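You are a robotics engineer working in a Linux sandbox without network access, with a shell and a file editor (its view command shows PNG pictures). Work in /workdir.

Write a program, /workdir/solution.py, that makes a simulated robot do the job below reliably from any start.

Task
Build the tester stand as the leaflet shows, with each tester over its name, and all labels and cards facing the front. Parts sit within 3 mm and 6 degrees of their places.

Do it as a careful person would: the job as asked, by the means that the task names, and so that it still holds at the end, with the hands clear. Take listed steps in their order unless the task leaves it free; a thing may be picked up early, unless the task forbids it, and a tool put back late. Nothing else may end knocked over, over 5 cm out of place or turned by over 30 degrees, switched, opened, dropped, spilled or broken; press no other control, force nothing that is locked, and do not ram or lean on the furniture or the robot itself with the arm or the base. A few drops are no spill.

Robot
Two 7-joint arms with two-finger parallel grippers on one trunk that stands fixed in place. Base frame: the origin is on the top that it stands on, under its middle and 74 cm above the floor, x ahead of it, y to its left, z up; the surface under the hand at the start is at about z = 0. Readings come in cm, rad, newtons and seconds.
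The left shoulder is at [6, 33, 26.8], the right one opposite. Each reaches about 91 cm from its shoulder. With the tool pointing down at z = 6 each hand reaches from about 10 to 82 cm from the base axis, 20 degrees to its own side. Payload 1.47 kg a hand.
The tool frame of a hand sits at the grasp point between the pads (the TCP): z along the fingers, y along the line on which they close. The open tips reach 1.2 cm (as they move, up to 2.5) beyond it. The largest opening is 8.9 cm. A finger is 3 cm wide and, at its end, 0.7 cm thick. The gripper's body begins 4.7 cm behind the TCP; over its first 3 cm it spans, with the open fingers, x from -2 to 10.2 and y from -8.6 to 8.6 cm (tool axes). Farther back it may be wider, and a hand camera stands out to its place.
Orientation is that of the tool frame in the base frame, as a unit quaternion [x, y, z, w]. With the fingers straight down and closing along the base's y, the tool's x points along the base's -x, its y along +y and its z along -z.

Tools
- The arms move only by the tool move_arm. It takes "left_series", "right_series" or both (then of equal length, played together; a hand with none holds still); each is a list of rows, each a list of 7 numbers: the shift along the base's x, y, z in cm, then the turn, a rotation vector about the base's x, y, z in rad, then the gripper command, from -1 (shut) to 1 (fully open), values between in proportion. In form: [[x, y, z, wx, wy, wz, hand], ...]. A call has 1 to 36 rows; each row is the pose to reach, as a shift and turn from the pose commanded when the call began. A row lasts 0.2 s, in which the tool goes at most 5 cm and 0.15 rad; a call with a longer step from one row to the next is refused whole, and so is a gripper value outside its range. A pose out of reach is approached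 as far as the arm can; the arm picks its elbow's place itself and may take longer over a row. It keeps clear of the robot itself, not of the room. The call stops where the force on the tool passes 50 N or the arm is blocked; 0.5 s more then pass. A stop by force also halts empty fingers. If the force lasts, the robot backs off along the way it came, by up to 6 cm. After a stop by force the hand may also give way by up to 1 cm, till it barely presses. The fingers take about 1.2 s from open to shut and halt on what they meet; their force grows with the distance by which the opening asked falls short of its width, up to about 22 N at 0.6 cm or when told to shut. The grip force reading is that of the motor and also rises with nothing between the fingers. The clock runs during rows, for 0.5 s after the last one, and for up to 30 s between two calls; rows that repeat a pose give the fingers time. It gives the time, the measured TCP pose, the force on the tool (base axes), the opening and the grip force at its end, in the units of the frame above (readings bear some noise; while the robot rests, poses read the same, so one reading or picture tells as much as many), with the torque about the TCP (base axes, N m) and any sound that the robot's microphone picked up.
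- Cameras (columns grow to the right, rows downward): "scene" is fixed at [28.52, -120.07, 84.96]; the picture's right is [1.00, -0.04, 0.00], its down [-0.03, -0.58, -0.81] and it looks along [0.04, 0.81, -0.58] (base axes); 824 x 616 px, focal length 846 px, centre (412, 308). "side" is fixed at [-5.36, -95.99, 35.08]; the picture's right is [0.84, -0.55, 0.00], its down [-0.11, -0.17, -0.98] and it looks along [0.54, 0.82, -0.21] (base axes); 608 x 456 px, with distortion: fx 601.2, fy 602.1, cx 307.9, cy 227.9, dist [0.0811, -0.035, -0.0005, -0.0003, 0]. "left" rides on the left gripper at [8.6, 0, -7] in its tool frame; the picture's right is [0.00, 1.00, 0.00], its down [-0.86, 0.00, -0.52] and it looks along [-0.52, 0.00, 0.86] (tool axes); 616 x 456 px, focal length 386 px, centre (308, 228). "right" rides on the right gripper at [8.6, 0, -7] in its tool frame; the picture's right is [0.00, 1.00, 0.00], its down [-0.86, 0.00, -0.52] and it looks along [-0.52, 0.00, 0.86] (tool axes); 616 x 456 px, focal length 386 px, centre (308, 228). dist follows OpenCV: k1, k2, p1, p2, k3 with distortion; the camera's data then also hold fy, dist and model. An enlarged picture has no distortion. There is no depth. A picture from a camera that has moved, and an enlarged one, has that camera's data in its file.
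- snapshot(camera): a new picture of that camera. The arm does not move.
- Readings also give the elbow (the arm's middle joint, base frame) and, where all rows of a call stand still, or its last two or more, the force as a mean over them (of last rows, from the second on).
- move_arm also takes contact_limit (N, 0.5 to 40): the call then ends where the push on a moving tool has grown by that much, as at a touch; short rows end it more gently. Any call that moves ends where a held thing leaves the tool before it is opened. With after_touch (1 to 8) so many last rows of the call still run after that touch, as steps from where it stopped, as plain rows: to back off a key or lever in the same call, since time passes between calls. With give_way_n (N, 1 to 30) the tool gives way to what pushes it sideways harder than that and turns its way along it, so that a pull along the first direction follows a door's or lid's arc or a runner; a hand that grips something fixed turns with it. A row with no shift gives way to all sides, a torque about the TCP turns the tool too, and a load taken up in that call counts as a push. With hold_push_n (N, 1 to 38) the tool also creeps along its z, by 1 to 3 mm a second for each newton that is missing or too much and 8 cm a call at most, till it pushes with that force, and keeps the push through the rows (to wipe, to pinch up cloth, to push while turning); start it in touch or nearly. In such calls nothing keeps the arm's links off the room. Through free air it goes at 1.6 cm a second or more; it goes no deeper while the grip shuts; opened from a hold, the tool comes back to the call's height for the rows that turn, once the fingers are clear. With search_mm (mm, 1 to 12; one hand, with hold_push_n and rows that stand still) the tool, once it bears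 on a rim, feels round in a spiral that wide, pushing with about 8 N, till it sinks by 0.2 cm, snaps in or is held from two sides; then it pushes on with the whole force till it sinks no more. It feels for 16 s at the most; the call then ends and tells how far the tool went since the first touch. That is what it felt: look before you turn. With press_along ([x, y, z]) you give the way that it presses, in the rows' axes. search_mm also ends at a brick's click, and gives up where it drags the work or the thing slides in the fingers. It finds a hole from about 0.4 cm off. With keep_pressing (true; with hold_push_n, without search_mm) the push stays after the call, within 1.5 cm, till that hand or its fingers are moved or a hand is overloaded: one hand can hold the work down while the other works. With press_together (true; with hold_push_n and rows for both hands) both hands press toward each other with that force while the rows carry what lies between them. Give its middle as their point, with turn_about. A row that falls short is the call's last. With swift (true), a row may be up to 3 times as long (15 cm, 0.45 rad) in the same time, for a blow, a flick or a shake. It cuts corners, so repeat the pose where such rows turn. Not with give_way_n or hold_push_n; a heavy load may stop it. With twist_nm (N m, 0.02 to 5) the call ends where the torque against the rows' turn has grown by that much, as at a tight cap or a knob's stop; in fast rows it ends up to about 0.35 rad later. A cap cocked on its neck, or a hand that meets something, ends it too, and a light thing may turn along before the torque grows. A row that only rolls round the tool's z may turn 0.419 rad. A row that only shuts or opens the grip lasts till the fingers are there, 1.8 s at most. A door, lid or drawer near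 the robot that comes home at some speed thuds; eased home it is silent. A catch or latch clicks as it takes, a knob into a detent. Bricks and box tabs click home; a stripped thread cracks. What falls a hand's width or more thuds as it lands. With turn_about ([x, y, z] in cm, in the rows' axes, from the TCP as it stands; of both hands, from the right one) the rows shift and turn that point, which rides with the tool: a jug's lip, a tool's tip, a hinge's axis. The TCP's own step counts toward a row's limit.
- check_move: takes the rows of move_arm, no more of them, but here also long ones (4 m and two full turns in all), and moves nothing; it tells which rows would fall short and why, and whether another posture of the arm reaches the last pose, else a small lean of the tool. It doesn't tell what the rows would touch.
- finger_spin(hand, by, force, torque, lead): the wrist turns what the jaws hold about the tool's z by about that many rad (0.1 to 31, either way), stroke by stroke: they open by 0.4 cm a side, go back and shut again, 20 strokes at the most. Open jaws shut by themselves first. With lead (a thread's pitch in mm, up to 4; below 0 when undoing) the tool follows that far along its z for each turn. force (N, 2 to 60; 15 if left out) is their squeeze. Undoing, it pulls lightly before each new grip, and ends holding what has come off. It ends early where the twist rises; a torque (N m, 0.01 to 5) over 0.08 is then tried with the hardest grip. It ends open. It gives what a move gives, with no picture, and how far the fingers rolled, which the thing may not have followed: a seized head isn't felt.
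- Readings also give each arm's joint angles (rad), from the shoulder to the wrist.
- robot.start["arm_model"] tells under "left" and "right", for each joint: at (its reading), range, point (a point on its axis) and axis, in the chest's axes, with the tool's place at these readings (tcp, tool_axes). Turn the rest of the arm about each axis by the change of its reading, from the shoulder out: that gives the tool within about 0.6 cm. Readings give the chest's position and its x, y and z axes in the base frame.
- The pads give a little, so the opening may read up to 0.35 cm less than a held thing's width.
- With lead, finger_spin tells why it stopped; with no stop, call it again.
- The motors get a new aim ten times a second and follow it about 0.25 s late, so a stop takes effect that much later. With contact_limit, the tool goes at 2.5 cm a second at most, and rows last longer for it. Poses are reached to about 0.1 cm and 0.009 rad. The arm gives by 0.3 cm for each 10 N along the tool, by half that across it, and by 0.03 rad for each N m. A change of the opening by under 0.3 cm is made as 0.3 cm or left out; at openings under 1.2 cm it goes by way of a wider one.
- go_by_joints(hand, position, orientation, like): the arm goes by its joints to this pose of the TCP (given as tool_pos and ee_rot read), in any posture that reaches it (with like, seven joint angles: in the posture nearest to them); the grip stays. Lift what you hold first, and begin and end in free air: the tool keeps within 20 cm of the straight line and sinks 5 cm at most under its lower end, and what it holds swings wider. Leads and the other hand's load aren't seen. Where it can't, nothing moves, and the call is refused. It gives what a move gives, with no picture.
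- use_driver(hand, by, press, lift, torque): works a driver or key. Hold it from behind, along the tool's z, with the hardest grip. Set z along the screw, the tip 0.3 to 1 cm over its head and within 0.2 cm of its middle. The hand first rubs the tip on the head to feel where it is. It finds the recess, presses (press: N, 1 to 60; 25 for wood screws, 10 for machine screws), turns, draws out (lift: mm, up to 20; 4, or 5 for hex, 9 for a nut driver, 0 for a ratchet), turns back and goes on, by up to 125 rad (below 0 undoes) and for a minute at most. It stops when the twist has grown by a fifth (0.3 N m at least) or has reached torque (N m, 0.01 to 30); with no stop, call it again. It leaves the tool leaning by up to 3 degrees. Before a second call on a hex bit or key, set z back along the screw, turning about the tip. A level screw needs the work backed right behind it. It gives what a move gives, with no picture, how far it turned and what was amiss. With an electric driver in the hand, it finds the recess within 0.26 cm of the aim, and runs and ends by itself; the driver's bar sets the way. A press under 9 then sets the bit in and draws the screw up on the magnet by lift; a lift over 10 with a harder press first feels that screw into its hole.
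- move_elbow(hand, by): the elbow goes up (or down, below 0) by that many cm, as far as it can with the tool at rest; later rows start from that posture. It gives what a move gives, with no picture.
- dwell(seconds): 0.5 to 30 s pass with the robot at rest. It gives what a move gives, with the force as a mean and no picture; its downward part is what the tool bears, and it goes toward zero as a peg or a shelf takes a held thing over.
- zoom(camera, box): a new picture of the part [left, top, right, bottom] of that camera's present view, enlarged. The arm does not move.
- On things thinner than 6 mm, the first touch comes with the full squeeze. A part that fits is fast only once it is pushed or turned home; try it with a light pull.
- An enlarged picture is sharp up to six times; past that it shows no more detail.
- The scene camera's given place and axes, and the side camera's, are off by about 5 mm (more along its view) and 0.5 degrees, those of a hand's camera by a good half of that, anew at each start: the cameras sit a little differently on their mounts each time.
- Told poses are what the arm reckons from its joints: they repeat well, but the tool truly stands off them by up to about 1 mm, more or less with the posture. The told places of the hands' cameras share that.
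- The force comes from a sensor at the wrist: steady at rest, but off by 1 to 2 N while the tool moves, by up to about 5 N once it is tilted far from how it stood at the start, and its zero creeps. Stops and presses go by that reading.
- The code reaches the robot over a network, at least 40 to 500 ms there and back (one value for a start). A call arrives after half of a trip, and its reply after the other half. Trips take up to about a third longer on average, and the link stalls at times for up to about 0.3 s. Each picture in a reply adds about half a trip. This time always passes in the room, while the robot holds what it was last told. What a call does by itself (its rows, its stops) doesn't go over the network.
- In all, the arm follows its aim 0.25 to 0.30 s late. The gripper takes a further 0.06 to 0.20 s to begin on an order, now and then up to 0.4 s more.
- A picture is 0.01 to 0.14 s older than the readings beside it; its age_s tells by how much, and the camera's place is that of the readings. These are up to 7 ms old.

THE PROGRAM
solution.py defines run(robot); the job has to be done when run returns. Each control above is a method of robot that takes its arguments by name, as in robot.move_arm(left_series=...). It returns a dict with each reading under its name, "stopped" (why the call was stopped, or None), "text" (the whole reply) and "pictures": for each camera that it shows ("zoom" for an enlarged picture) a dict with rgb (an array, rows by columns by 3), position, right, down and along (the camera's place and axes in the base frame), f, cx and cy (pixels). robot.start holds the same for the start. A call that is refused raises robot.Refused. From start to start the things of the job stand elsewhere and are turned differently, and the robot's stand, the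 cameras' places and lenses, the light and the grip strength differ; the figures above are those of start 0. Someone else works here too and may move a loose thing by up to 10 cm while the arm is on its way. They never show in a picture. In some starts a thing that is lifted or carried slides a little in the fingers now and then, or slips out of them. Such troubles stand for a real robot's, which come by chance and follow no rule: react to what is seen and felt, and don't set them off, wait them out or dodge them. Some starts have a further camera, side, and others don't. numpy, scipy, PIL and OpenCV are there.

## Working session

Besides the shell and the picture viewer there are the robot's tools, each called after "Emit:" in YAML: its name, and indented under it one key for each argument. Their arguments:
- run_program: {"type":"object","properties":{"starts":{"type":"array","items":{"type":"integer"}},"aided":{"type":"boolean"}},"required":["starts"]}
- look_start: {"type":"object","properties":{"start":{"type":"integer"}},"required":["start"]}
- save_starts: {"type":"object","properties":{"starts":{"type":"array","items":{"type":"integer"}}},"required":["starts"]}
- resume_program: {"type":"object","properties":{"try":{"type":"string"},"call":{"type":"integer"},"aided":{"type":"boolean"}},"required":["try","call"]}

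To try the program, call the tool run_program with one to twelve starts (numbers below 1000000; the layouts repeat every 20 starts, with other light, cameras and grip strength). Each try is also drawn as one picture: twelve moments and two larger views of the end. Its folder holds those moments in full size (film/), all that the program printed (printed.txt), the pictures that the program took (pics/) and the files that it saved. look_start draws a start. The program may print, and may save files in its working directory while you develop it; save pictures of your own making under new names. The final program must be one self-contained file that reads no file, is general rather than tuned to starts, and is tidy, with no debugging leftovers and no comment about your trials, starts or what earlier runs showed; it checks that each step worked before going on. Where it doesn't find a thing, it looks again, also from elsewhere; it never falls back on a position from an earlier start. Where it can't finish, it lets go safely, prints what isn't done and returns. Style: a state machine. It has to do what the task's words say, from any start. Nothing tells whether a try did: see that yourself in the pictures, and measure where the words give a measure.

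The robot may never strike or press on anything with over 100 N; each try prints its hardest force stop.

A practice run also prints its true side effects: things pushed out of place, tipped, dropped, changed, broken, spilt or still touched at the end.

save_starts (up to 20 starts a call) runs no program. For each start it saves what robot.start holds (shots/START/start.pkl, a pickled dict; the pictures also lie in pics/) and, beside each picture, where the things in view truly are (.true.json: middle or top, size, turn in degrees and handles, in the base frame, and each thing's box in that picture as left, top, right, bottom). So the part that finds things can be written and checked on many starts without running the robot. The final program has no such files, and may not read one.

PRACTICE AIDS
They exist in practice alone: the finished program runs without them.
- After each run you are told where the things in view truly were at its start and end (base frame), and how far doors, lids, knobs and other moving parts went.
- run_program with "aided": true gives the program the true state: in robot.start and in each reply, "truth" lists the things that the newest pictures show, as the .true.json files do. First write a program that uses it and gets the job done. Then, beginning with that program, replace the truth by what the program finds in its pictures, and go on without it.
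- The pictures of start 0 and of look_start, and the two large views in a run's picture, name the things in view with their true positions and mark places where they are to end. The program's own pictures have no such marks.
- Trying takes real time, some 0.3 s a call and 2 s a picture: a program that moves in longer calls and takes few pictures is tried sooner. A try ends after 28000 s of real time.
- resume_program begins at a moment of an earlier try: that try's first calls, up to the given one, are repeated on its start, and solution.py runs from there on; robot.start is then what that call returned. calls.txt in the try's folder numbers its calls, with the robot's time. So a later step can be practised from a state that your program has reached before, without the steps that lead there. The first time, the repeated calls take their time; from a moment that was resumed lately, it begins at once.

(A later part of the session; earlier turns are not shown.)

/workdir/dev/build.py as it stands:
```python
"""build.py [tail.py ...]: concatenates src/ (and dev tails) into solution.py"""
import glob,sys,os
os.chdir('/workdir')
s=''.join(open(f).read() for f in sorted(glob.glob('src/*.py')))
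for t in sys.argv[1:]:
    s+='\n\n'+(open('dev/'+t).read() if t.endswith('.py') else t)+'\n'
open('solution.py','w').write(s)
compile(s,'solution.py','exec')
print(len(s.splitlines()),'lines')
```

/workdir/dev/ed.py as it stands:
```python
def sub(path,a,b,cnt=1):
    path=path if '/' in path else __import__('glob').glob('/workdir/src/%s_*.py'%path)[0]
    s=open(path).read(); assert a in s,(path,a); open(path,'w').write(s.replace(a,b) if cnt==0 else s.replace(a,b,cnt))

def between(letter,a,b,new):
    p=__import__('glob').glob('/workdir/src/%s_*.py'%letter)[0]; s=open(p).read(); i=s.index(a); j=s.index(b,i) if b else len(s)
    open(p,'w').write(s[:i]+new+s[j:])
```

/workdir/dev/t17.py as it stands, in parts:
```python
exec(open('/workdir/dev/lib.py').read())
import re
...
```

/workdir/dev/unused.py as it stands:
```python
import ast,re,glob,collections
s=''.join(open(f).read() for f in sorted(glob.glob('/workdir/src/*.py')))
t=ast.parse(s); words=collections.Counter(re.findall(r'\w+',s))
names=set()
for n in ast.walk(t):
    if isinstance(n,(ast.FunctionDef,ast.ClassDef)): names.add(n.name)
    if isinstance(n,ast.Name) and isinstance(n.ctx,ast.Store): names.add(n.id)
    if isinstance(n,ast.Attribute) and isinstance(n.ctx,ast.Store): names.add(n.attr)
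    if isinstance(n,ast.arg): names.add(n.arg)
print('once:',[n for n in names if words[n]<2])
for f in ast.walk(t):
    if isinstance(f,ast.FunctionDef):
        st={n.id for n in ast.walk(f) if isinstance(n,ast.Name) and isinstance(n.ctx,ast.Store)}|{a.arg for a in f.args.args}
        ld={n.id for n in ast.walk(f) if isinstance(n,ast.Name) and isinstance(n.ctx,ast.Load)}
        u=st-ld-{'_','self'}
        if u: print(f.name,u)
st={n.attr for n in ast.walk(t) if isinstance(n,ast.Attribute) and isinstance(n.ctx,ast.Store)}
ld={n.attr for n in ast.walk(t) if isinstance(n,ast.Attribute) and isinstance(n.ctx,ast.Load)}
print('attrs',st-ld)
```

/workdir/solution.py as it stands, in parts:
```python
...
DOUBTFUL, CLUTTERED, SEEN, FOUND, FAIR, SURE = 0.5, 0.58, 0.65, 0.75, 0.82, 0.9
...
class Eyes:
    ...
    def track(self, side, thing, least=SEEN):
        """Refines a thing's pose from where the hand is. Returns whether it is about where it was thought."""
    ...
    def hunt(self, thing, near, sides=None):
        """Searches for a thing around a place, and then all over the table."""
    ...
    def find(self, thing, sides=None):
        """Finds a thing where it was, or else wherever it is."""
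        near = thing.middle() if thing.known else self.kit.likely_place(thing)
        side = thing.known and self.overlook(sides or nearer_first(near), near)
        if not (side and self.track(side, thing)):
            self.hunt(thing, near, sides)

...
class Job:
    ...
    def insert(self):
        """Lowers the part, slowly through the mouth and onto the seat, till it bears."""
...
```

```bash
cd /workdir; python3 - <<'E'
import sys
sys.path.insert(0,'/workdir/dev')
from ed import *
sub('j','''        if not (side and self.track(side, thing)):
            self.hunt(thing, near, sides)''','''        if not (side and self.track(side, thing, FOUND if isinstance(thing, Part) else SEEN)):
            self.hunt(thing, near, sides)''')
E
python3 dev/build.py; awk 'length>120' solution.py; python3 dev/unused.py; cat dev/dbg.py; python3 dev/build.py dbg.py
```

```text
2615 lines
once: []
surface {'eye'}
face_depth {'z'}
contour {'focal'}
paint {'T'}
attrs set()
import pickle, time, json
np.set_printoptions(precision=2,suppress=True,linewidth=170)
_LOG=open('log.txt','w')
_ARM=open('arm.txt','w')
def log(*a): print(*a,file=_LOG,flush=True)
def show(T): return '%s y%.1f t%.1f'%(np.round(T[:3,3],2),heading(T),tilt(T))
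NAMES={'stand':'tester stand','night lotion':'night lotion tester','foot talc':'foot talc tester','hand lotion':'hand lotion tester','left post':'grooved post','right post':'grooved post'}
class Proxy:
    def __init__(s,r): s.r=r; s.start=r.start; s.Refused=r.Refused; s.n=0; s.truth={}; s.take(r.start); s.t=0
    def take(s,rep):
        new={}
        for t in rep.get('truth') or []: new.setdefault(t['name'],[]).append(t)
        s.truth.update(new)
    def __getattr__(s,name):
        def call(**k):
            s.n+=1; rep=getattr(s.r,name)(**k); s.take(rep); s.t=rep.get('time_s',s.t)
            for p in (rep.get('pictures') or {}).values(): p['id']='%03d_%s'%(s.n,'zoom' if name=='zoom' else k.get('camera'))
            if name=='check_move' and 'fall short' in rep['text']: log('      #%d short'%s.n,rep['text'][:150])
            if name in('move_arm','go_by_joints','move_elbow'):
                h='left' if 'left_series' in k or k.get('hand')=='left' else 'right'
                print(s.n,name,h,rep[h+'_tool_pos'],'yaw %.0f'%hand_yaw(pose(turn=Rotation.from_quat(rep[h+'_ee_rot']).as_matrix())),'q',np.degrees(rep[h+'_joint angles']).round().astype(int),'elbow',rep[h+'_elbow'],'easy %.0f'%JOB.planner.easy_roll(h,pose(rep[h+'_tool_pos'],Rotation.from_quat(rep[h+'_ee_rot']).as_matrix())),file=_ARM,flush=True)
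                if rep['stopped'] or 'contact_limit' in k or 'sound' in rep['text']:
                    log('      #%d %s %s'%(s.n,name,h),rep[h+'_tool_pos'],'F',rep[h+'_contact_force'],'w',rep[h+'_grip_width'],(rep['stopped'] or '')[:75],{a:b for a,b in rep.items() if 'sound' in a} or '')
            return rep
        return call
def true_of(thing):
    c=PX.truth.get(NAMES.get(thing.name,thing.name))
    return min(c,key=lambda t:np.linalg.norm(np.array(t['centre'])-thing.middle())) if c else None
def versus(thing):
    t=true_of(thing)
    if not t: return ''
    o='err %s'%np.round(thing.middle()-t['centre'],2)
    if t.get('yaw') is not None: o+=' dyaw %.1f'%wrapped(heading(thing.T)-t['yaw'])
    return o+(' ttilt %s'%t['tilt'] if t.get('tilt') else '')
def draw(view,things,others=()):
    im=np.ascontiguousarray((255*(view.rgb[:,:,::-1]/255.)**.8).astype('u1'))
    for t in things:
        m=EdgeMatch(view,t,.15,list(things)+list(others))
        if not len(m.local): continue
        close=(m.belief*(np.abs(m.found)<np.maximum(.05*m.scale,1)[:,None])).max(1)
        for p,c in zip(m.pixels,close): cv2.circle(im,(int(p[0]*8),int(p[1]*8)),8,(0,255,0) if c>.4 else (0,0,255),-1,cv2.LINE_AA,3)
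    return im[::-1,::-1].copy()
VIEWS=[]; REC=[]
_vinit=View.__init__
def _vi(s,picture,*a,**k):
    _vinit(s,picture,*a,**k); s.id=picture.get('id'); s.truth=dict(PX.truth)
    if s.id: VIEWS.append(s)
View.__init__=_vi
def record(tag,things,views):
    kit=JOB.kit
    REC.append(dict(tag=tag,n=PX.n,things=[t.name for t in things],poses={t.name:t.T.copy() for t in kit.things()+kit.known_scenery()+list(things)},
        views=[dict(id=v.id,white=v.mount.white,mount=v.mount.T.copy(),error=v.error.T.copy(),side=v.side,hands=[(h.T,h.shape.boxes[0][0][1]*2,len(h.shape.boxes)) for h in v.limbs[:2]],arms=[a.balls for a in v.limbs[2:]],truth=v.truth) for v in views]))
    del VIEWS[:-26]
def wrap(name,things_of):
    f=getattr(Eyes,name)
    def g(s,*a,**k):
        first=PX.n; r=None
        try:
            r=f(s,*a,**k); return r
        finally:
            things=things_of(s,*a); views=a[1] if name=='measure_seated' else [v for v in VIEWS if int(v.id.split('_')[0])>first]
            record(name,things,views)
            for t in things: log('    #%d %s %s %s -> %s'%(PX.n,name,t.name,a[0] if isinstance(a[0],str) else '',r if name!='measure_seated' else t in (r or [])),show(t.T),versus(t),'sup',[round(float(support([v],t,s.kit.things(t))),2) for v in views] if len(views)<10 else round(support(views,t,s.kit.things(t)),2))
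    setattr(Eyes,name,g)
wrap('track',lambda s,side,t,*a:[t]); wrap('calibrate',lambda s,side:[s.kit.stand])
wrap('measure_load',lambda s,side,load,*a:[load.part,s.kit.stand,*s.kit.mates(load.part)]); wrap('measure_seated',lambda s,parts,*a:[*parts,s.kit.stand])
wrap('inspect',lambda s,p:[p]); wrap('check_load',lambda s,side,load:[load.part])
_strayed=Eyes.has_strayed
def _st(s,thing,views):
    r=_strayed(s,thing,views)
    if r: record('strayed',[thing],views); log('    #%d STRAYED'%PX.n,thing.name,versus(thing),[round(float(support([v],thing,s.kit.things(thing),.2)),2) for v in views])
    return r
Eyes.has_strayed=_st
_search=Eyes.search
def _se(s,thing,views,near):
    t0=time.process_time(); r=_search(s,thing,views,near); record('search',[thing],views); REC[-1]['near']=near; REC[-1]['ok']=r
    log('    #%d search %s -> %s'%(PX.n,thing.name,r),show(thing.T),versus(thing),'sup %.2f'%support(views,thing,s.kit.things(thing),least=.45),'cpu %.0f'%(time.process_time()-t0)); return r
Eyes.search=_se
_ink=ink
def ink(view,part,others):
    r=_ink(view,part,others); record('label',[part],[view]); log('    #%d ink'%PX.n,part.name,r and round(float(r),3)); return r
def wrap_state(name):
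    f=getattr(Job,name)
    def g(s,*a):
        log('#%d t=%.0f rt=%.0f %s %s'%(PX.n,PX.t,time.time()-T0,name.upper(),s.part.name if s.part else ''))
        try: r=f(s,*a)
        except Exception as e: log('  TROUBLE',e); raise
        if name=='make_plan':
            p=s.plan; g=p.grasp.tool
            log('  plan',p.side,'cost %.1f w %.1f yaw %.0f>%.0f lean %.0f'%(p.cost,p.grasp.width,hand_yaw(s.part.T@g),hand_yaw(p.goal@g),np.degrees(np.arcsin(-g[2,0]))),'final' if p.final else 'relay '+show(p.goal))
        if name=='take' and s.load: log('  width %.2f'%s.rig.width(s.side),'held-nominal',step_between(inverse(s.load.grasp.tool),s.load.held)*[1,1,1,57,57,57])

        if name=='align' and s.load: log('  miss %.3f'%s.miss(),'held-nominal',step_between(inverse(s.load.grasp.tool),s.load.held)*[1,1,1,57,57,57])
        if name=='insert' and s.load: log('  left %.2f'%(s.rig.tool(s.side)[2,3]-s.goal(0)[2,3]))
        if name=='verify': log('  on stand',step_between(s.part.seat,inverse(s.kit.stand.T)@s.part.T)*[1,1,1,57,57,57])
        if name=='survey': log('  mounts',[step_between(np.eye(4),s.rig.mount[h].T)*[1,1,1,57,57,57] for h in SIDES])
        return r
    setattr(Job,name,g)
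for _n,_f in list(vars(Job).items()):
    if callable(_f) and _f.__code__.co_argcount==1 and _n not in('run','miss','let_go','holds','put_back','hover','grips'): wrap_state(_n)
def run(robot):
    global PX,JOB,T0
    T0=time.time(); PX=Proxy(robot); JOB=Job(PX)
    try: JOB.run()
    finally: pickle.dump(REC,open('rec.pkl','wb')); log('END cpu %.0f rss %.0f MB'%(time.process_time(),__import__('resource').getrusage(0).ru_maxrss/1e3))
2723 lines
```

Emit:
run_program:
  starts: [171,172,173,174,175,176,181,185,186,190,178,179]
  aided: false

```text
start 171: the program ran to its end; ended at 1171 s after 763 calls; force stops 0; side effects: none; picture: runs/052_start171/film.png
truly, at the start (base frame, cm): tester stand middle [23.4, -3.6, 1.2], turned -76.0 degrees; plinth middle [23.8, -23.0, 2.2], turned -56.0 degrees; night lotion tester middle [31.0, -31.6, 5.9], turned 45.0 degrees; hand lotion tester middle [23.1, -35.2, 5.4], turned -75.0 degrees; foot talc tester middle [30.0, -23.7, 4.8], turned -75.0 degrees; grooved post middle [26.0, 28.0, 5.8], turned -90.0 degrees; grooved post middle [26.0, 15.0, 5.8], turned -90.0 degrees; header card middle [32.7, 21.5, 9.3], turned -90.0 degrees; price ticket middle [20.7, 21.5, 2.7], turned -90.0 degrees; baby t-shirt middle [49.1, -2.0, 3.8], its own corners (two of the hem, then the upper outer ends) [[44.3, -5.6, 0.6], [47.6, -4.2, 0.6], [57.3, -7.1, 1.1], [45.5, 7.2, 0.5]], the middle of its top edge [57.2, 2.5, 1.1], 24% lying open; linen basket middle [48.5, -1.0, 3.5], turned -90.0 degrees; tester stand leaflet middle [52.5, -40.5, 13.3], turned -86.0 degrees; tester board middle [26.5, -29.3, 0.3], turned -75.0 degrees; card board middle [26.5, 21.5, 1.9], turned -90.0 degrees
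truly, at the end (base frame, cm): tester stand middle [23.4, -3.6, 1.2], turned -76.0 degrees; plinth middle [23.2, -3.7, 3.2], turned -76.0 degrees; night lotion tester middle [23.3, -3.7, 8.6], turned -76.0 degrees; hand lotion tester middle [21.5, 3.4, 5.7], turned -75.0 degrees; foot talc tester middle [24.8, -10.7, 5.1], turned -77.0 degrees; grooved post middle [25.3, 6.3, 5.4], turned -76.0 degrees; grooved post middle [29.6, -11.6, 5.4], turned -77.0 degrees; header card middle [27.5, -2.6, 10.9], turned -76.0 degrees; price ticket middle [19.1, -4.8, 3.1], turned -76.0 degrees; pump head middle [26.0, -77.0, 18.9], turned -90.0 degrees; tester stand leaflet middle [52.5, -40.5, 13.3], turned -86.0 degrees; screw collar middle [26.0, -75.0, 13.5], turned -90.0 degrees; lotion pump middle [26.0, -75.0, 12.0], turned -90.0 degrees; bulk lotion bottle middle [26.0, -75.0, 6.9], turned -90.0 degrees; tester board middle [26.5, -29.3, 0.3], turned -75.0 degrees
The tester stand is built.

start 172: the program ran to its end; ended at 2573 s after 976 calls; force stops 0; side effects: none; picture: runs/052_start172/film.png
truly, at the start (base frame, cm): tester stand middle [31.7, -2.9, 1.2], turned -89.0 degrees; plinth middle [29.1, -22.8, 2.2], turned 5.0 degrees; night lotion tester middle [33.9, -30.0, 5.9], turned -22.0 degrees; hand lotion tester middle [25.6, -31.0, 5.4], turned -97.0 degrees; foot talc tester middle [36.2, -22.9, 4.8], turned -97.0 degrees; grooved post middle [31.0, 28.0, 5.8], turned -90.0 degrees; grooved post middle [31.0, 15.0, 5.8], turned -90.0 degrees; header card middle [37.7, 21.5, 9.3], turned -90.0 degrees; price ticket middle [25.7, 21.5, 2.7], turned -90.0 degrees; card board middle [31.5, 21.5, 1.9], turned -90.0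 degrees; baby t-shirt middle [54.1, -2.0, 3.8], its own corners (two of the hem, then the upper outer ends) [[49.3, -5.6, 0.6], [52.6, -4.2, 0.6], [62.3, -7.1, 1.1], [50.5, 7.2, 0.5]], the middle of its top edge [62.2, 2.5, 1.1], 24% lying open; tester board middle [30.9, -26.8, 0.3], turned -97.0 degrees; linen basket middle [53.5, -1.0, 3.5], turned -90.0 degrees; tester stand leaflet middle [56.0, -41.1, 13.3], turned -80.0 degrees
truly, at the end (base frame, cm): tester stand middle [31.7, -2.9, 1.2], turned -89.0 degrees; plinth middle [31.5, -2.9, 3.2], turned -89.0 degrees; night lotion tester middle [-1.4, -8.3, 1.3], turned -98.0 degrees; hand lotion tester middle [25.6, -31.0, 5.4], turned -97.0 degrees; foot talc tester middle [36.2, -22.9, 4.8], turned -97.0 degrees; grooved post middle [35.7, 6.4, 5.4], turned -88.0 degrees; grooved post middle [36.1, -11.9, 5.4], turned -89.0 degrees; header card middle [36.0, -2.8, 10.9], turned -89.0 degrees; price ticket middle [25.7, 21.5, 2.7], turned -90.0 degrees; pump head middle [31.0, -77.0, 18.9], turned -90.0 degrees; screw collar middle [31.0, -75.0, 13.5], turned -90.0 degrees; lotion pump middle [31.0, -75.0, 12.0], turned -90.0 degrees; tester stand leaflet middle [56.0, -41.1, 13.3], turned -80.0 degrees; bulk lotion bottle middle [31.0, -75.0, 6.9], turned -90.0 degrees; tester board middle [30.9, -26.8, 0.3], turned -97.0 degrees
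Trouble: the right hand was stopped on its way: stopped in row 15 (right hand): the held thing left the tool; the commanded pose is now the measured one.
Trouble: the right hand was stopped on its way: stopped in row 5 (right hand): the held thing left the tool; the commanded pose is now the measured one.
Trouble: the night lotion is not to be seen.
Trouble: the night lotion is not to be seen.
Trouble: the night lotion is not to be seen.
Trouble: the night lotion is not to be seen.
Trouble: the night lotion is not to be seen.
Trouble: the night lotion is not to be seen.
Trouble: the night lotion is not to be seen.
Not done: night lotion, foot talc, hand lotion, price ticket.

start 173: the program ran to its end; ended at 1091 s after 789 calls; force stops 0; side effects: none; picture: runs/052_start173/film.png
truly, at the start (base frame, cm): tester stand middle [26.5, 2.4, 1.2], turned -92.0 degrees; plinth middle [17.4, -15.1, 2.1], turned 154.0 degrees; night lotion tester middle [30.2, -28.2, 5.9], turned -96.0 degrees; hand lotion tester middle [23.7, -29.0, 5.4], turned -101.0 degrees; foot talc tester middle [32.1, -20.1, 4.8], turned -142.0 degrees; grooved post middle [26.1, 33.3, 5.8], turned -91.0 degrees; grooved post middle [25.8, 20.3, 5.8], turned -91.0 degrees; header card middle [32.6, 26.7, 9.3], turned -91.0 degrees; price ticket middle [20.6, 27.0, 2.7], turned -91.0 degrees; baby t-shirt middle [49.1, 3.0, 3.8], its own corners (two of the hem, then the upper outer ends) [[44.3, -0.6, 0.6], [47.6, 0.8, 0.6], [57.3, -2.1, 1.1], [45.5, 12.2, 0.5]], the middle of its top edge [57.2, 7.5, 1.1], 24% lying open; tester stand leaflet middle [49.7, -39.8, 13.3], turned -91.0 degrees; card board middle [26.4, 26.8, 1.9], turned -91.0 degrees; linen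 basket middle [48.5, 4.0, 3.5], turned -90.0 degrees; tester board middle [25.9, -22.9, 0.3], turned -96.0 degrees
truly, at the end (base frame, cm): tester stand middle [26.5, 2.4, 1.2], turned -92.0 degrees; plinth middle [26.3, 2.5, 3.2], turned -92.0 degrees; night lotion tester middle [26.4, 2.5, 8.6], turned -93.0 degrees; hand lotion tester middle [26.5, 9.6, 5.7], turned -92.0 degrees; foot talc tester middle [26.1, -4.8, 5.1], turned -92.0 degrees; grooved post middle [31.0, 11.5, 5.4], turned 88.0 degrees; grooved post middle [30.4, -6.9, 5.4], turned -93.0 degrees; header card middle [30.6, 2.3, 10.9], turned -92.0 degrees; price ticket middle [22.1, 2.6, 3.1], turned -92.0 degrees; pump head middle [26.0, -72.0, 18.9], turned -90.0 degrees; screw collar middle [26.0, -70.0, 13.5], turned -90.0 degrees; lotion pump middle [26.0, -70.0, 12.0], turned -90.0 degrees; tester stand leaflet middle [49.7, -39.8, 13.3], turned -91.0 degrees; bulk lotion bottle middle [26.0, -70.0, 6.9], turned -90.0 degrees; card board middle [26.4, 26.8, 1.9], turned -91.0 degrees
The tester stand is built.

start 174: the program ran to its end; ended at 1237 s after 789 calls; force stops 0; side effects: none; picture: runs/052_start174/film.png
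truly, at the start (base frame, cm): tester stand middle [24.0, 0.1, 1.2], turned -100.0 degrees; plinth middle [18.6, -18.5, 2.2], turned -124.0 degrees; night lotion tester middle [31.5, -28.2, 5.9], turned -79.0 degrees; hand lotion tester middle [25.6, -31.2, 5.4], turned -136.0 degrees; foot talc tester middle [29.8, -19.1, 4.8], turned -79.0 degrees; grooved post middle [26.1, 32.7, 5.8], turned -96.0 degrees; grooved post middle [24.9, 19.7, 5.8], turned -96.0 degrees; header card middle [32.1, 25.5, 9.3], turned -96.0 degrees; price ticket middle [20.2, 26.7, 2.7], turned -96.0 degrees; tester stand leaflet middle [51.7, -35.8, 13.3], turned -80.0 degrees; tester board middle [25.9, -24.4, 0.3], turned -79.0 degrees; baby t-shirt middle [49.1, 3.0, 3.8], its own corners (two of the hem, then the upper outer ends) [[44.3, -0.6, 0.6], [47.6, 0.8, 0.6], [57.3, -2.1, 1.1], [45.5, 12.2, 0.5]], the middle of its top edge [57.2, 7.5, 1.1], 24% lying open; card board middle [26.0, 26.1, 1.9], turned -96.0 degrees; linen basket middle [48.5, 4.0, 3.5], turned -90.0 degrees
truly, at the end (base frame, cm): tester stand middle [24.0, 0.1, 1.2], turned -100.0 degrees; plinth middle [23.8, 0.2, 3.2], turned 80.0 degrees; night lotion tester middle [23.9, 0.2, 8.6], turned -100.0 degrees; hand lotion tester middle [25.0, 7.2, 5.7], turned -101.0 degrees; foot talc tester middle [22.6, -6.9, 5.1], turned -102.0 degrees; grooved post middle [29.7, 8.4, 5.4], turned -100.0 degrees; grooved post middle [26.6, -9.7, 5.4], turned -100.0 degrees; header card middle [28.2, -0.7, 10.9], turned -100.0 degrees; price ticket middle [19.6, 0.9, 3.1], turned -100.0 degrees; pump head middle [26.0, -72.0, 18.9], turned -90.0 degrees; screw collar middle [26.0, -70.0, 13.5], turned -90.0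 degrees; lotion pump middle [26.0, -70.0, 12.0], turned -90.0 degrees; tester stand leaflet middle [51.7, -35.8, 13.3], turned -80.0 degrees; bulk lotion bottle middle [26.0, -70.0, 6.9], turned -90.0 degrees
The tester stand is built.

start 175: the program ran to its end; ended at 1049 s after 787 calls; force stops 0; side effects: none; picture: runs/052_start175/film.png
truly, at the start (base frame, cm): tester stand middle [27.1, -9.4, 1.2], turned -86.0 degrees; plinth middle [17.1, -27.3, 2.1], turned 135.0 degrees; night lotion tester middle [30.6, -36.2, 5.9], turned -33.0 degrees; hand lotion tester middle [24.1, -38.4, 5.4], turned 135.0 degrees; foot talc tester middle [31.4, -29.3, 4.8], turned -89.0 degrees; grooved post middle [25.2, 25.2, 5.8], turned -90.0 degrees; grooved post middle [25.2, 12.2, 5.8], turned -90.0 degrees; header card middle [31.9, 18.7, 9.3], turned -90.0 degrees; price ticket middle [19.9, 18.7, 2.7], turned -90.0 degrees; tester stand leaflet middle [50.8, -45.2, 13.3], turned -99.0 degrees; baby t-shirt middle [49.1, -7.0, 3.8], its own corners (two of the hem, then the upper outer ends) [[44.3, -10.6, 0.6], [47.6, -9.2, 0.6], [57.3, -12.1, 1.1], [45.5, 2.2, 0.5]], the middle of its top edge [57.2, -2.5, 1.1], 24% lying open; linen basket middle [48.5, -6.0, 3.5], turned -90.0 degrees; tester board middle [26.7, -33.9, 0.3], turned -89.0 degrees; card board middle [25.7, 18.7, 1.9], turned -90.0 degrees
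truly, at the end (base frame, cm): tester stand middle [27.1, -9.4, 1.2], turned -86.0 degrees; plinth middle [26.9, -9.5, 3.2], turned -86.0 degrees; night lotion tester middle [27.0, -9.5, 8.6], turned -85.0 degrees; hand lotion tester middle [26.4, -2.2, 5.7], turned -85.0 degrees; foot talc tester middle [27.4, -16.6, 5.1], turned -86.0 degrees; grooved post middle [30.7, 0.0, 5.4], turned -86.0 degrees; grooved post middle [32.0, -18.2, 5.4], turned -86.0 degrees; header card middle [31.4, -9.0, 10.9], turned -86.0 degrees; price ticket middle [22.8, -9.8, 3.1], turned -86.0 degrees; tester stand leaflet middle [50.8, -45.2, 13.3], turned -99.0 degrees; pump head middle [26.0, -82.0, 18.9], turned -90.0 degrees; screw collar middle [26.0, -80.0, 13.5], turned -90.0 degrees; lotion pump middle [26.0, -80.0, 12.0], turned -90.0 degrees; tester board middle [26.7, -33.9, 0.3], turned -89.0 degrees
The tester stand is built.

start 176: the program ran to its end; ended at 1015 s after 760 calls; force stops 0; side effects: none; picture: runs/052_start176/film.png
truly, at the start (base frame, cm): tester stand middle [28.5, 5.4, 1.2], turned -79.0 degrees; plinth middle [22.6, -17.0, 2.2], turned 15.0 degrees; night lotion tester middle [36.3, -23.3, 5.9], turned -90.0 degrees; hand lotion tester middle [28.6, -24.5, 5.4], turned 79.0 degrees; foot talc tester middle [34.4, -15.3, 4.8], turned 45.0 degrees; grooved post middle [31.0, 38.0, 5.8], turned -90.0 degrees; grooved post middle [31.0, 25.0, 5.8], turned -90.0 degrees; header card middle [37.7, 31.5, 9.3], turned -90.0 degrees; price ticket middle [25.7, 31.5, 2.7], turned -90.0 degrees; card board middle [31.5, 31.5, 1.9], turned -90.0 degrees; tester stand leaflet middle [56.5, -31.6, 13.3], turned -102.0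 degrees; tester board middle [31.5, -18.5, 0.3], turned -90.0 degrees; baby t-shirt middle [54.1, 8.0, 3.8], its own corners (two of the hem, then the upper outer ends) [[49.3, 4.4, 0.6], [52.6, 5.8, 0.6], [62.3, 2.9, 1.1], [50.5, 17.2, 0.5]], the middle of its top edge [62.2, 12.5, 1.1], 24% lying open; linen basket middle [53.5, 9.0, 3.5], turned -90.0 degrees
truly, at the end (base frame, cm): tester stand middle [28.5, 5.4, 1.2], turned -79.0 degrees; plinth middle [28.3, 5.4, 3.2], turned 101.0 degrees; night lotion tester middle [28.3, 5.4, 8.6], turned -80.0 degrees; hand lotion tester middle [26.9, 12.5, 5.7], turned -79.0 degrees; foot talc tester middle [29.6, -1.6, 5.1], turned -78.0 degrees; grooved post middle [30.8, 15.2, 5.4], turned -78.0 degrees; grooved post middle [34.3, -2.8, 5.4], turned -79.0 degrees; header card middle [32.6, 6.1, 10.9], turned -79.0 degrees; price ticket middle [24.1, 4.6, 3.1], turned -79.0 degrees; pump head middle [31.0, -67.0, 18.9], turned -90.0 degrees; screw collar middle [31.0, -65.0, 13.5], turned -90.0 degrees; lotion pump middle [31.0, -65.0, 12.0], turned -90.0 degrees; bulk lotion bottle middle [31.0, -65.0, 6.9], turned -90.0 degrees; tester stand leaflet middle [56.5, -31.6, 13.3], turned -102.0 degrees; card board middle [31.5, 31.5, 1.9], turned -90.0 degrees
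The tester stand is built.

start 181: the program ran to its end; ended at 1134 s after 761 calls; force stops 0; side effects: none; picture: runs/052_start181/film.png
truly, at the start (base frame, cm): tester stand middle [22.7, -5.2, 1.2], turned -97.0 degrees; plinth middle [18.9, -27.2, 2.2], turned 5.0 degrees; night lotion tester middle [31.3, -33.3, 5.9], turned -90.0 degrees; hand lotion tester middle [22.5, -35.3, 5.4], turned 165.0 degrees; foot talc tester middle [33.3, -26.7, 4.8], turned 39.0 degrees; grooved post middle [25.0, 28.4, 5.8], turned -86.0 degrees; grooved post middle [25.9, 15.4, 5.8], turned -86.0 degrees; header card middle [32.1, 22.3, 9.3], turned -86.0 degrees; price ticket middle [20.1, 21.5, 2.7], turned -86.0 degrees; tester stand leaflet middle [51.7, -41.4, 13.3], turned -92.0 degrees; baby t-shirt middle [49.1, -2.0, 3.8], its own corners (two of the hem, then the upper outer ends) [[44.3, -5.6, 0.6], [47.6, -4.2, 0.6], [57.3, -7.1, 1.1], [45.5, 7.2, 0.5]], the middle of its top edge [57.2, 2.5, 1.1], 24% lying open; linen basket middle [48.5, -1.0, 3.5], turned -90.0 degrees; card board middle [25.9, 21.9, 1.9], turned -86.0 degrees; tester board middle [26.5, -28.5, 0.3], turned -90.0 degrees
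truly, at the end (base frame, cm): tester stand middle [22.7, -5.2, 1.2], turned -97.0 degrees; plinth middle [22.5, -5.3, 3.2], turned 83.0 degrees; night lotion tester middle [22.6, -5.2, 8.6], turned -94.0 degrees; hand lotion tester middle [23.4, 2.0, 5.7], turned -96.0 degrees; foot talc tester middle [21.7, -12.3, 5.1], turned -96.0 degrees; grooved post middle [28.0, 3.4, 5.4], turned -97.0 degrees; grooved post middle [25.9, -14.8, 5.4], turned -97.0 degrees; header card middle [26.9, -5.8, 10.9], turned -97.0 degrees; price ticket middle [18.4, -4.7, 3.1], turned -96.0 degrees; pump head middle [26.0, -77.0, 18.9], turned -90.0 degrees; tester stand leaflet middle [51.7, -41.4, 13.3], turned -92.0 degrees; screw collar middle [26.0, -75.0, 13.5], turned -90.0 degrees; lotion pump middle [26.0, -75.0, 12.0], turned -90.0 degrees; bulk lotion bottle middle [26.0, -75.0, 6.9], turned -90.0 degrees; tester board middle [26.5, -28.5, 0.3], turned -90.0 degrees
The tester stand is built.

start 185: the program ran to its end; ended at 2188 s after 1413 calls; force stops 0; side effects: none; picture: runs/052_start185/film.png
truly, at the start (base frame, cm): tester stand middle [23.4, 13.6, 1.2], turned -89.0 degrees; plinth middle [22.1, -5.2, 2.2], turned -148.0 degrees; night lotion tester middle [31.6, -15.1, 5.9], turned 87.0 degrees; hand lotion tester middle [21.7, -17.5, 5.4], turned -85.0 degrees; foot talc tester middle [30.5, -7.4, 4.8], turned -85.0 degrees; grooved post middle [26.0, 43.0, 5.8], turned -90.0 degrees; grooved post middle [26.0, 30.0, 5.8], turned -90.0 degrees; header card middle [32.7, 36.5, 9.3], turned -90.0 degrees; price ticket middle [20.7, 36.5, 2.7], turned -90.0 degrees; baby t-shirt middle [49.1, 13.0, 3.8], its own corners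 (two of the hem, then the upper outer ends) [[44.3, 9.4, 0.6], [47.6, 10.8, 0.6], [57.3, 7.9, 1.1], [45.5, 22.2, 0.5]], the middle of its top edge [57.2, 17.5, 1.1], 24% lying open; linen basket middle [48.5, 14.0, 3.5], turned -90.0 degrees; card board middle [26.5, 36.5, 1.9], turned -90.0 degrees; tester board middle [26.1, -12.3, 0.3], turned -85.0 degrees; tester stand leaflet middle [54.7, -24.8, 13.3], turned -95.0 degrees
truly, at the end (base frame, cm): tester stand middle [23.4, 13.6, 1.2], turned -89.0 degrees; plinth middle [23.2, 13.6, 3.2], turned -89.0 degrees; night lotion tester middle [23.2, 13.6, 8.6], turned -89.0 degrees; hand lotion tester middle [23.1, 20.7, 5.7], turned -87.0 degrees; foot talc tester middle [23.3, 6.4, 5.1], turned -89.0 degrees; grooved post middle [27.5, 22.7, 5.4], turned -89.0 degrees; grooved post middle [27.7, 4.5, 5.4], turned -89.0 degrees; header card middle [27.6, 13.5, 10.9], turned -89.0 degrees; price ticket middle [19.0, 13.5, 3.1], turned -89.0 degrees; pump head middle [26.0, -62.0, 18.9], turned -90.0 degrees; screw collar middle [26.0, -60.0, 13.5], turned -90.0 degrees; lotion pump middle [26.0, -60.0, 12.0], turned -90.0 degrees; bulk lotion bottle middle [26.0, -60.0, 6.9], turned -90.0 degrees; card board middle [26.5, 36.5, 1.9], turned -90.0 degrees; tester stand leaflet middle [54.7, -24.8, 13.3], turned -95.0 degrees
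Trouble: the right hand was stopped on its way: stopped in row 12 (right hand): the held thing left the tool; the commanded pose is now the measured one.
Trouble: lifting the price ticket ended early: stopped in row 6 (right hand): the held thing left the tool; the commanded pose is now the measured one.
The tester stand is built.

start 186: the program ran to its end; ended at 1229 s after 891 calls; force stops 0; side effects: none; picture: runs/052_start186/film.png
truly, at the start (base frame, cm): tester stand middle [18.9, 0.8, 1.2], turned -97.0 degrees; plinth middle [19.9, -19.4, 2.2], turned -32.0 degrees; night lotion tester middle [26.3, -28.3, 5.9], turned -90.0 degrees; hand lotion tester middle [16.7, -28.3, 5.4], turned -90.0 degrees; foot talc tester middle [26.3, -19.0, 4.8], turned -90.0 degrees; grooved post middle [21.0, 33.0, 5.8], turned -90.0 degrees; grooved post middle [21.0, 20.0, 5.8], turned -90.0 degrees; header card middle [27.7, 26.5, 9.3], turned -90.0 degrees; price ticket middle [15.7, 26.5, 2.7], turned -90.0 degrees; baby t-shirt middle [44.1, 3.0, 3.8], its own corners (two of the hem, then the upper outer ends) [[39.3, -0.6, 0.6], [42.6, 0.8, 0.6], [52.3, -2.1, 1.1], [40.5, 12.2, 0.5]], the middle of its top edge [52.2, 7.5, 1.1], 24% lying open; linen basket middle [43.5, 4.0, 3.5], turned -90.0 degrees; card board middle [21.5, 26.5, 1.9], turned -90.0 degrees; tester stand leaflet middle [48.5, -38.2, 13.3], turned -83.0 degrees; tester board middle [21.5, -23.5, 0.3], turned -90.0 degrees
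truly, at the end (base frame, cm): tester stand middle [18.9, 0.8, 1.2], turned -97.0 degrees; plinth middle [18.8, 0.9, 3.2], turned 83.0 degrees; night lotion tester middle [18.9, 0.8, 8.6], turned -98.0 degrees; hand lotion tester middle [19.6, 8.0, 5.7], turned -97.0 degrees; foot talc tester middle [17.9, -6.3, 5.1], turned -98.0 degrees; grooved post middle [24.2, 9.5, 5.4], turned 83.0 degrees; grooved post middle [22.1, -8.8, 5.4], turned -97.0 degrees; header card middle [23.1, 0.3, 10.9], turned -97.0 degrees; price ticket middle [14.7, 1.3, 3.1], turned -97.0 degrees; pump head middle [21.0, -72.0, 18.9], turned -90.0 degrees; tester stand leaflet middle [48.5, -38.2, 13.3], turned -83.0 degrees; screw collar middle [21.0, -70.0, 13.5], turned -90.0 degrees; lotion pump middle [21.0, -70.0, 12.0], turned -90.0 degrees; bulk lotion bottle middle [21.0, -70.0, 6.9], turned -90.0 degrees
The tester stand is built.

start 190: the program ran to its end; ended at 1251 s after 745 calls; force stops 0; side effects: none; picture: runs/052_start190/film.png
truly, at the start (base frame, cm): tester stand middle [27.1, -8.1, 1.2], turned -93.0 degrees; plinth middle [23.2, -30.4, 2.2], turned -179.0 degrees; night lotion tester middle [35.6, -38.9, 5.9], turned -166.0 degrees; hand lotion tester middle [26.7, -38.3, 5.4], turned -90.0 degrees; foot talc tester middle [34.3, -28.3, 4.8], turned -7.0 degrees; grooved post middle [30.4, 26.2, 5.8], turned -89.0 degrees; grooved post middle [30.7, 13.2, 5.8], turned -89.0 degrees; header card middle [37.2, 19.8, 9.3], turned -89.0 degrees; price ticket middle [25.2, 19.5, 2.7], turned -89.0 degrees; baby t-shirt middle [54.1, -7.0, 3.8], its own corners (two of the hem, then the upper outer ends) [[49.3, -10.6, 0.6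], [52.6, -9.2, 0.6], [62.3, -12.1, 1.1], [50.5, 2.2, 0.5]], the middle of its top edge [62.2, -2.5, 1.1], 24% lying open; tester stand leaflet middle [58.1, -44.8, 13.3], turned -86.0 degrees; linen basket middle [53.5, -6.0, 3.5], turned -90.0 degrees; tester board middle [31.5, -33.5, 0.3], turned -90.0 degrees; card board middle [31.0, 19.7, 1.9], turned -89.0 degrees; pump head middle [31.0, -82.0, 18.9], turned -90.0 degrees; screw collar middle [31.0, -80.0, 13.5], turned -90.0 degrees
truly, at the end (base frame, cm): tester stand middle [27.1, -8.1, 1.2], turned -93.0 degrees; plinth middle [26.9, -8.2, 3.2], turned -93.0 degrees; night lotion tester middle [27.0, -8.2, 8.6], turned -93.0 degrees; hand lotion tester middle [27.3, -0.9, 5.7], turned -92.0 degrees; foot talc tester middle [26.5, -15.3, 5.1], turned -92.0 degrees; grooved post middle [31.8, 0.8, 5.4], turned -93.0 degrees; grooved post middle [30.8, -17.5, 5.4], turned -93.0 degrees; header card middle [31.3, -8.5, 10.9], turned -93.0 degrees; price ticket middle [22.7, -7.9, 3.1], turned -93.0 degrees; pump head middle [31.0, -82.0, 18.9], turned -90.0 degrees; tester stand leaflet middle [58.1, -44.8, 13.3], turned -86.0 degrees; screw collar middle [31.0, -80.0, 13.5], turned -90.0 degrees; lotion pump middle [31.0, -80.0, 12.0], turned -90.0 degrees; tester board middle [31.5, -33.5, 0.3], turned -90.0 degrees
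The tester stand is built.

start 178: the program ran to its end; ended at 1370 s after 809 calls; force stops 0; side effects: none; picture: runs/052_start178/film.png
truly, at the start (base frame, cm): tester stand middle [29.3, -2.7, 1.2], turned -85.0 degrees; plinth middle [30.2, -23.8, 2.2], turned 1.0 degrees; night lotion tester middle [36.9, -32.2, 5.9], turned -86.0 degrees; hand lotion tester middle [27.3, -33.0, 5.4], turned -86.0 degrees; foot talc tester middle [36.2, -23.0, 4.8], turned -86.0 degrees; grooved post middle [30.8, 30.7, 5.8], turned -92.0 degrees; grooved post middle [30.5, 17.7, 5.8], turned -92.0 degrees; header card middle [37.4, 24.1, 9.3], turned -92.0 degrees; price ticket middle [25.4, 24.4, 2.7], turned -92.0 degrees; card board middle [31.2, 24.2, 1.9], turned -92.0 degrees; tester board middle [31.7, -27.8, 0.3], turned -86.0 degrees; baby t-shirt middle [54.1, -2.0, 3.8], its own corners (two of the hem, then the upper outer ends) [[49.3, -5.6, 0.6], [52.6, -4.2, 0.6], [62.3, -7.1, 1.1], [50.5, 7.2, 0.5]], the middle of its top edge [62.2, 2.5, 1.1], 24% lying open; linen basket middle [53.5, -1.0, 3.5], turned -90.0 degrees; tester stand leaflet middle [58.9, -40.0, 13.3], turned -82.0 degrees
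truly, at the end (base frame, cm): tester stand middle [29.3, -2.7, 1.2], turned -85.0 degrees; plinth middle [29.2, -2.7, 3.2], turned -85.0 degrees; night lotion tester middle [29.2, -2.8, 8.6], turned -84.0 degrees; hand lotion tester middle [28.6, 4.4, 5.7], turned -85.0 degrees; foot talc tester middle [29.8, -9.9, 5.1], turned -86.0 degrees; grooved post middle [32.8, 6.7, 5.4], turned -85.0 degrees; grooved post middle [34.2, -11.5, 5.4], turned -85.0 degrees; header card middle [33.5, -2.5, 10.9], turned -85.0 degrees; price ticket middle [24.9, -3.1, 3.1], turned -85.0 degrees; pump head middle [31.0, -77.0, 18.9], turned -90.0 degrees; screw collar middle [31.0, -75.0, 13.5], turned -90.0 degrees; lotion pump middle [31.0, -75.0, 12.0], turned -90.0 degrees; tester stand leaflet middle [58.9, -40.0, 13.3], turned -82.0 degrees; bulk lotion bottle middle [31.0, -75.0, 6.9], turned -90.0 degrees; tester board middle [31.7, -27.8, 0.3], turned -86.0 degrees
The tester stand is built.

start 179: the program ran to its end; ended at 1160 s after 689 calls; force stops 0; side effects: none; picture: runs/052_start179/film.png
truly, at the start (base frame, cm): tester stand middle [28.3, 0.4, 1.2], turned -86.0 degrees; plinth middle [18.0, -16.9, 2.2], turned -155.0 degrees; night lotion tester middle [29.7, -27.8, 5.9], turned -88.0 degrees; hand lotion tester middle [19.2, -29.4, 5.4], turned 152.0 degrees; foot talc tester middle [29.3, -18.5, 4.8], turned -88.0 degrees; grooved post middle [26.0, 33.0, 5.8], turned -90.0 degrees; grooved post middle [26.0, 20.0, 5.8], turned -90.0 degrees; header card middle [32.7, 26.5, 9.3], turned -90.0 degrees; price ticket middle [20.7, 26.5, 2.7], turned -90.0 degrees; baby t-shirt middle [49.1, 2.9, 3.8], its own corners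 (two of the hem, then the upper outer ends) [[44.3, -0.6, 0.6], [47.6, 0.8, 0.6], [57.3, -2.1, 1.1], [45.5, 12.2, 0.5]], the middle of its top edge [57.2, 7.4, 1.1], 24% lying open; linen basket middle [48.5, 4.0, 3.5], turned -90.0 degrees; card board middle [26.5, 26.5, 1.9], turned -90.0 degrees; tester stand leaflet middle [50.6, -36.5, 13.3], turned -85.0 degrees; tester board middle [24.7, -23.1, 0.3], turned -88.0 degrees
truly, at the end (base frame, cm): tester stand middle [28.3, 0.4, 1.2], turned -86.0 degrees; plinth middle [28.1, 0.4, 3.2], turned -86.0 degrees; night lotion tester middle [28.1, 0.4, 8.6], turned -85.0 degrees; hand lotion tester middle [27.6, 7.5, 5.7], turned -86.0 degrees; foot talc tester middle [28.6, -6.8, 5.1], turned -87.0 degrees; grooved post middle [31.8, 9.8, 5.4], turned -85.0 degrees; grooved post middle [33.1, -8.4, 5.4], turned -87.0 degrees; header card middle [32.5, 0.6, 10.9], turned -86.0 degrees; price ticket middle [23.9, 0.1, 3.1], turned -86.0 degrees; pump head middle [26.0, -72.0, 18.9], turned -90.0 degrees; screw collar middle [26.0, -70.0, 13.5], turned -90.0 degrees; lotion pump middle [26.0, -70.0, 12.0], turned -90.0 degrees; tester stand leaflet middle [50.6, -36.5, 13.3], turned -85.0 degrees; bulk lotion bottle middle [26.0, -70.0, 6.9], turned -90.0 degrees; card board middle [26.5, 26.5, 1.9], turned -90.0 degrees
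The tester stand is built.
```

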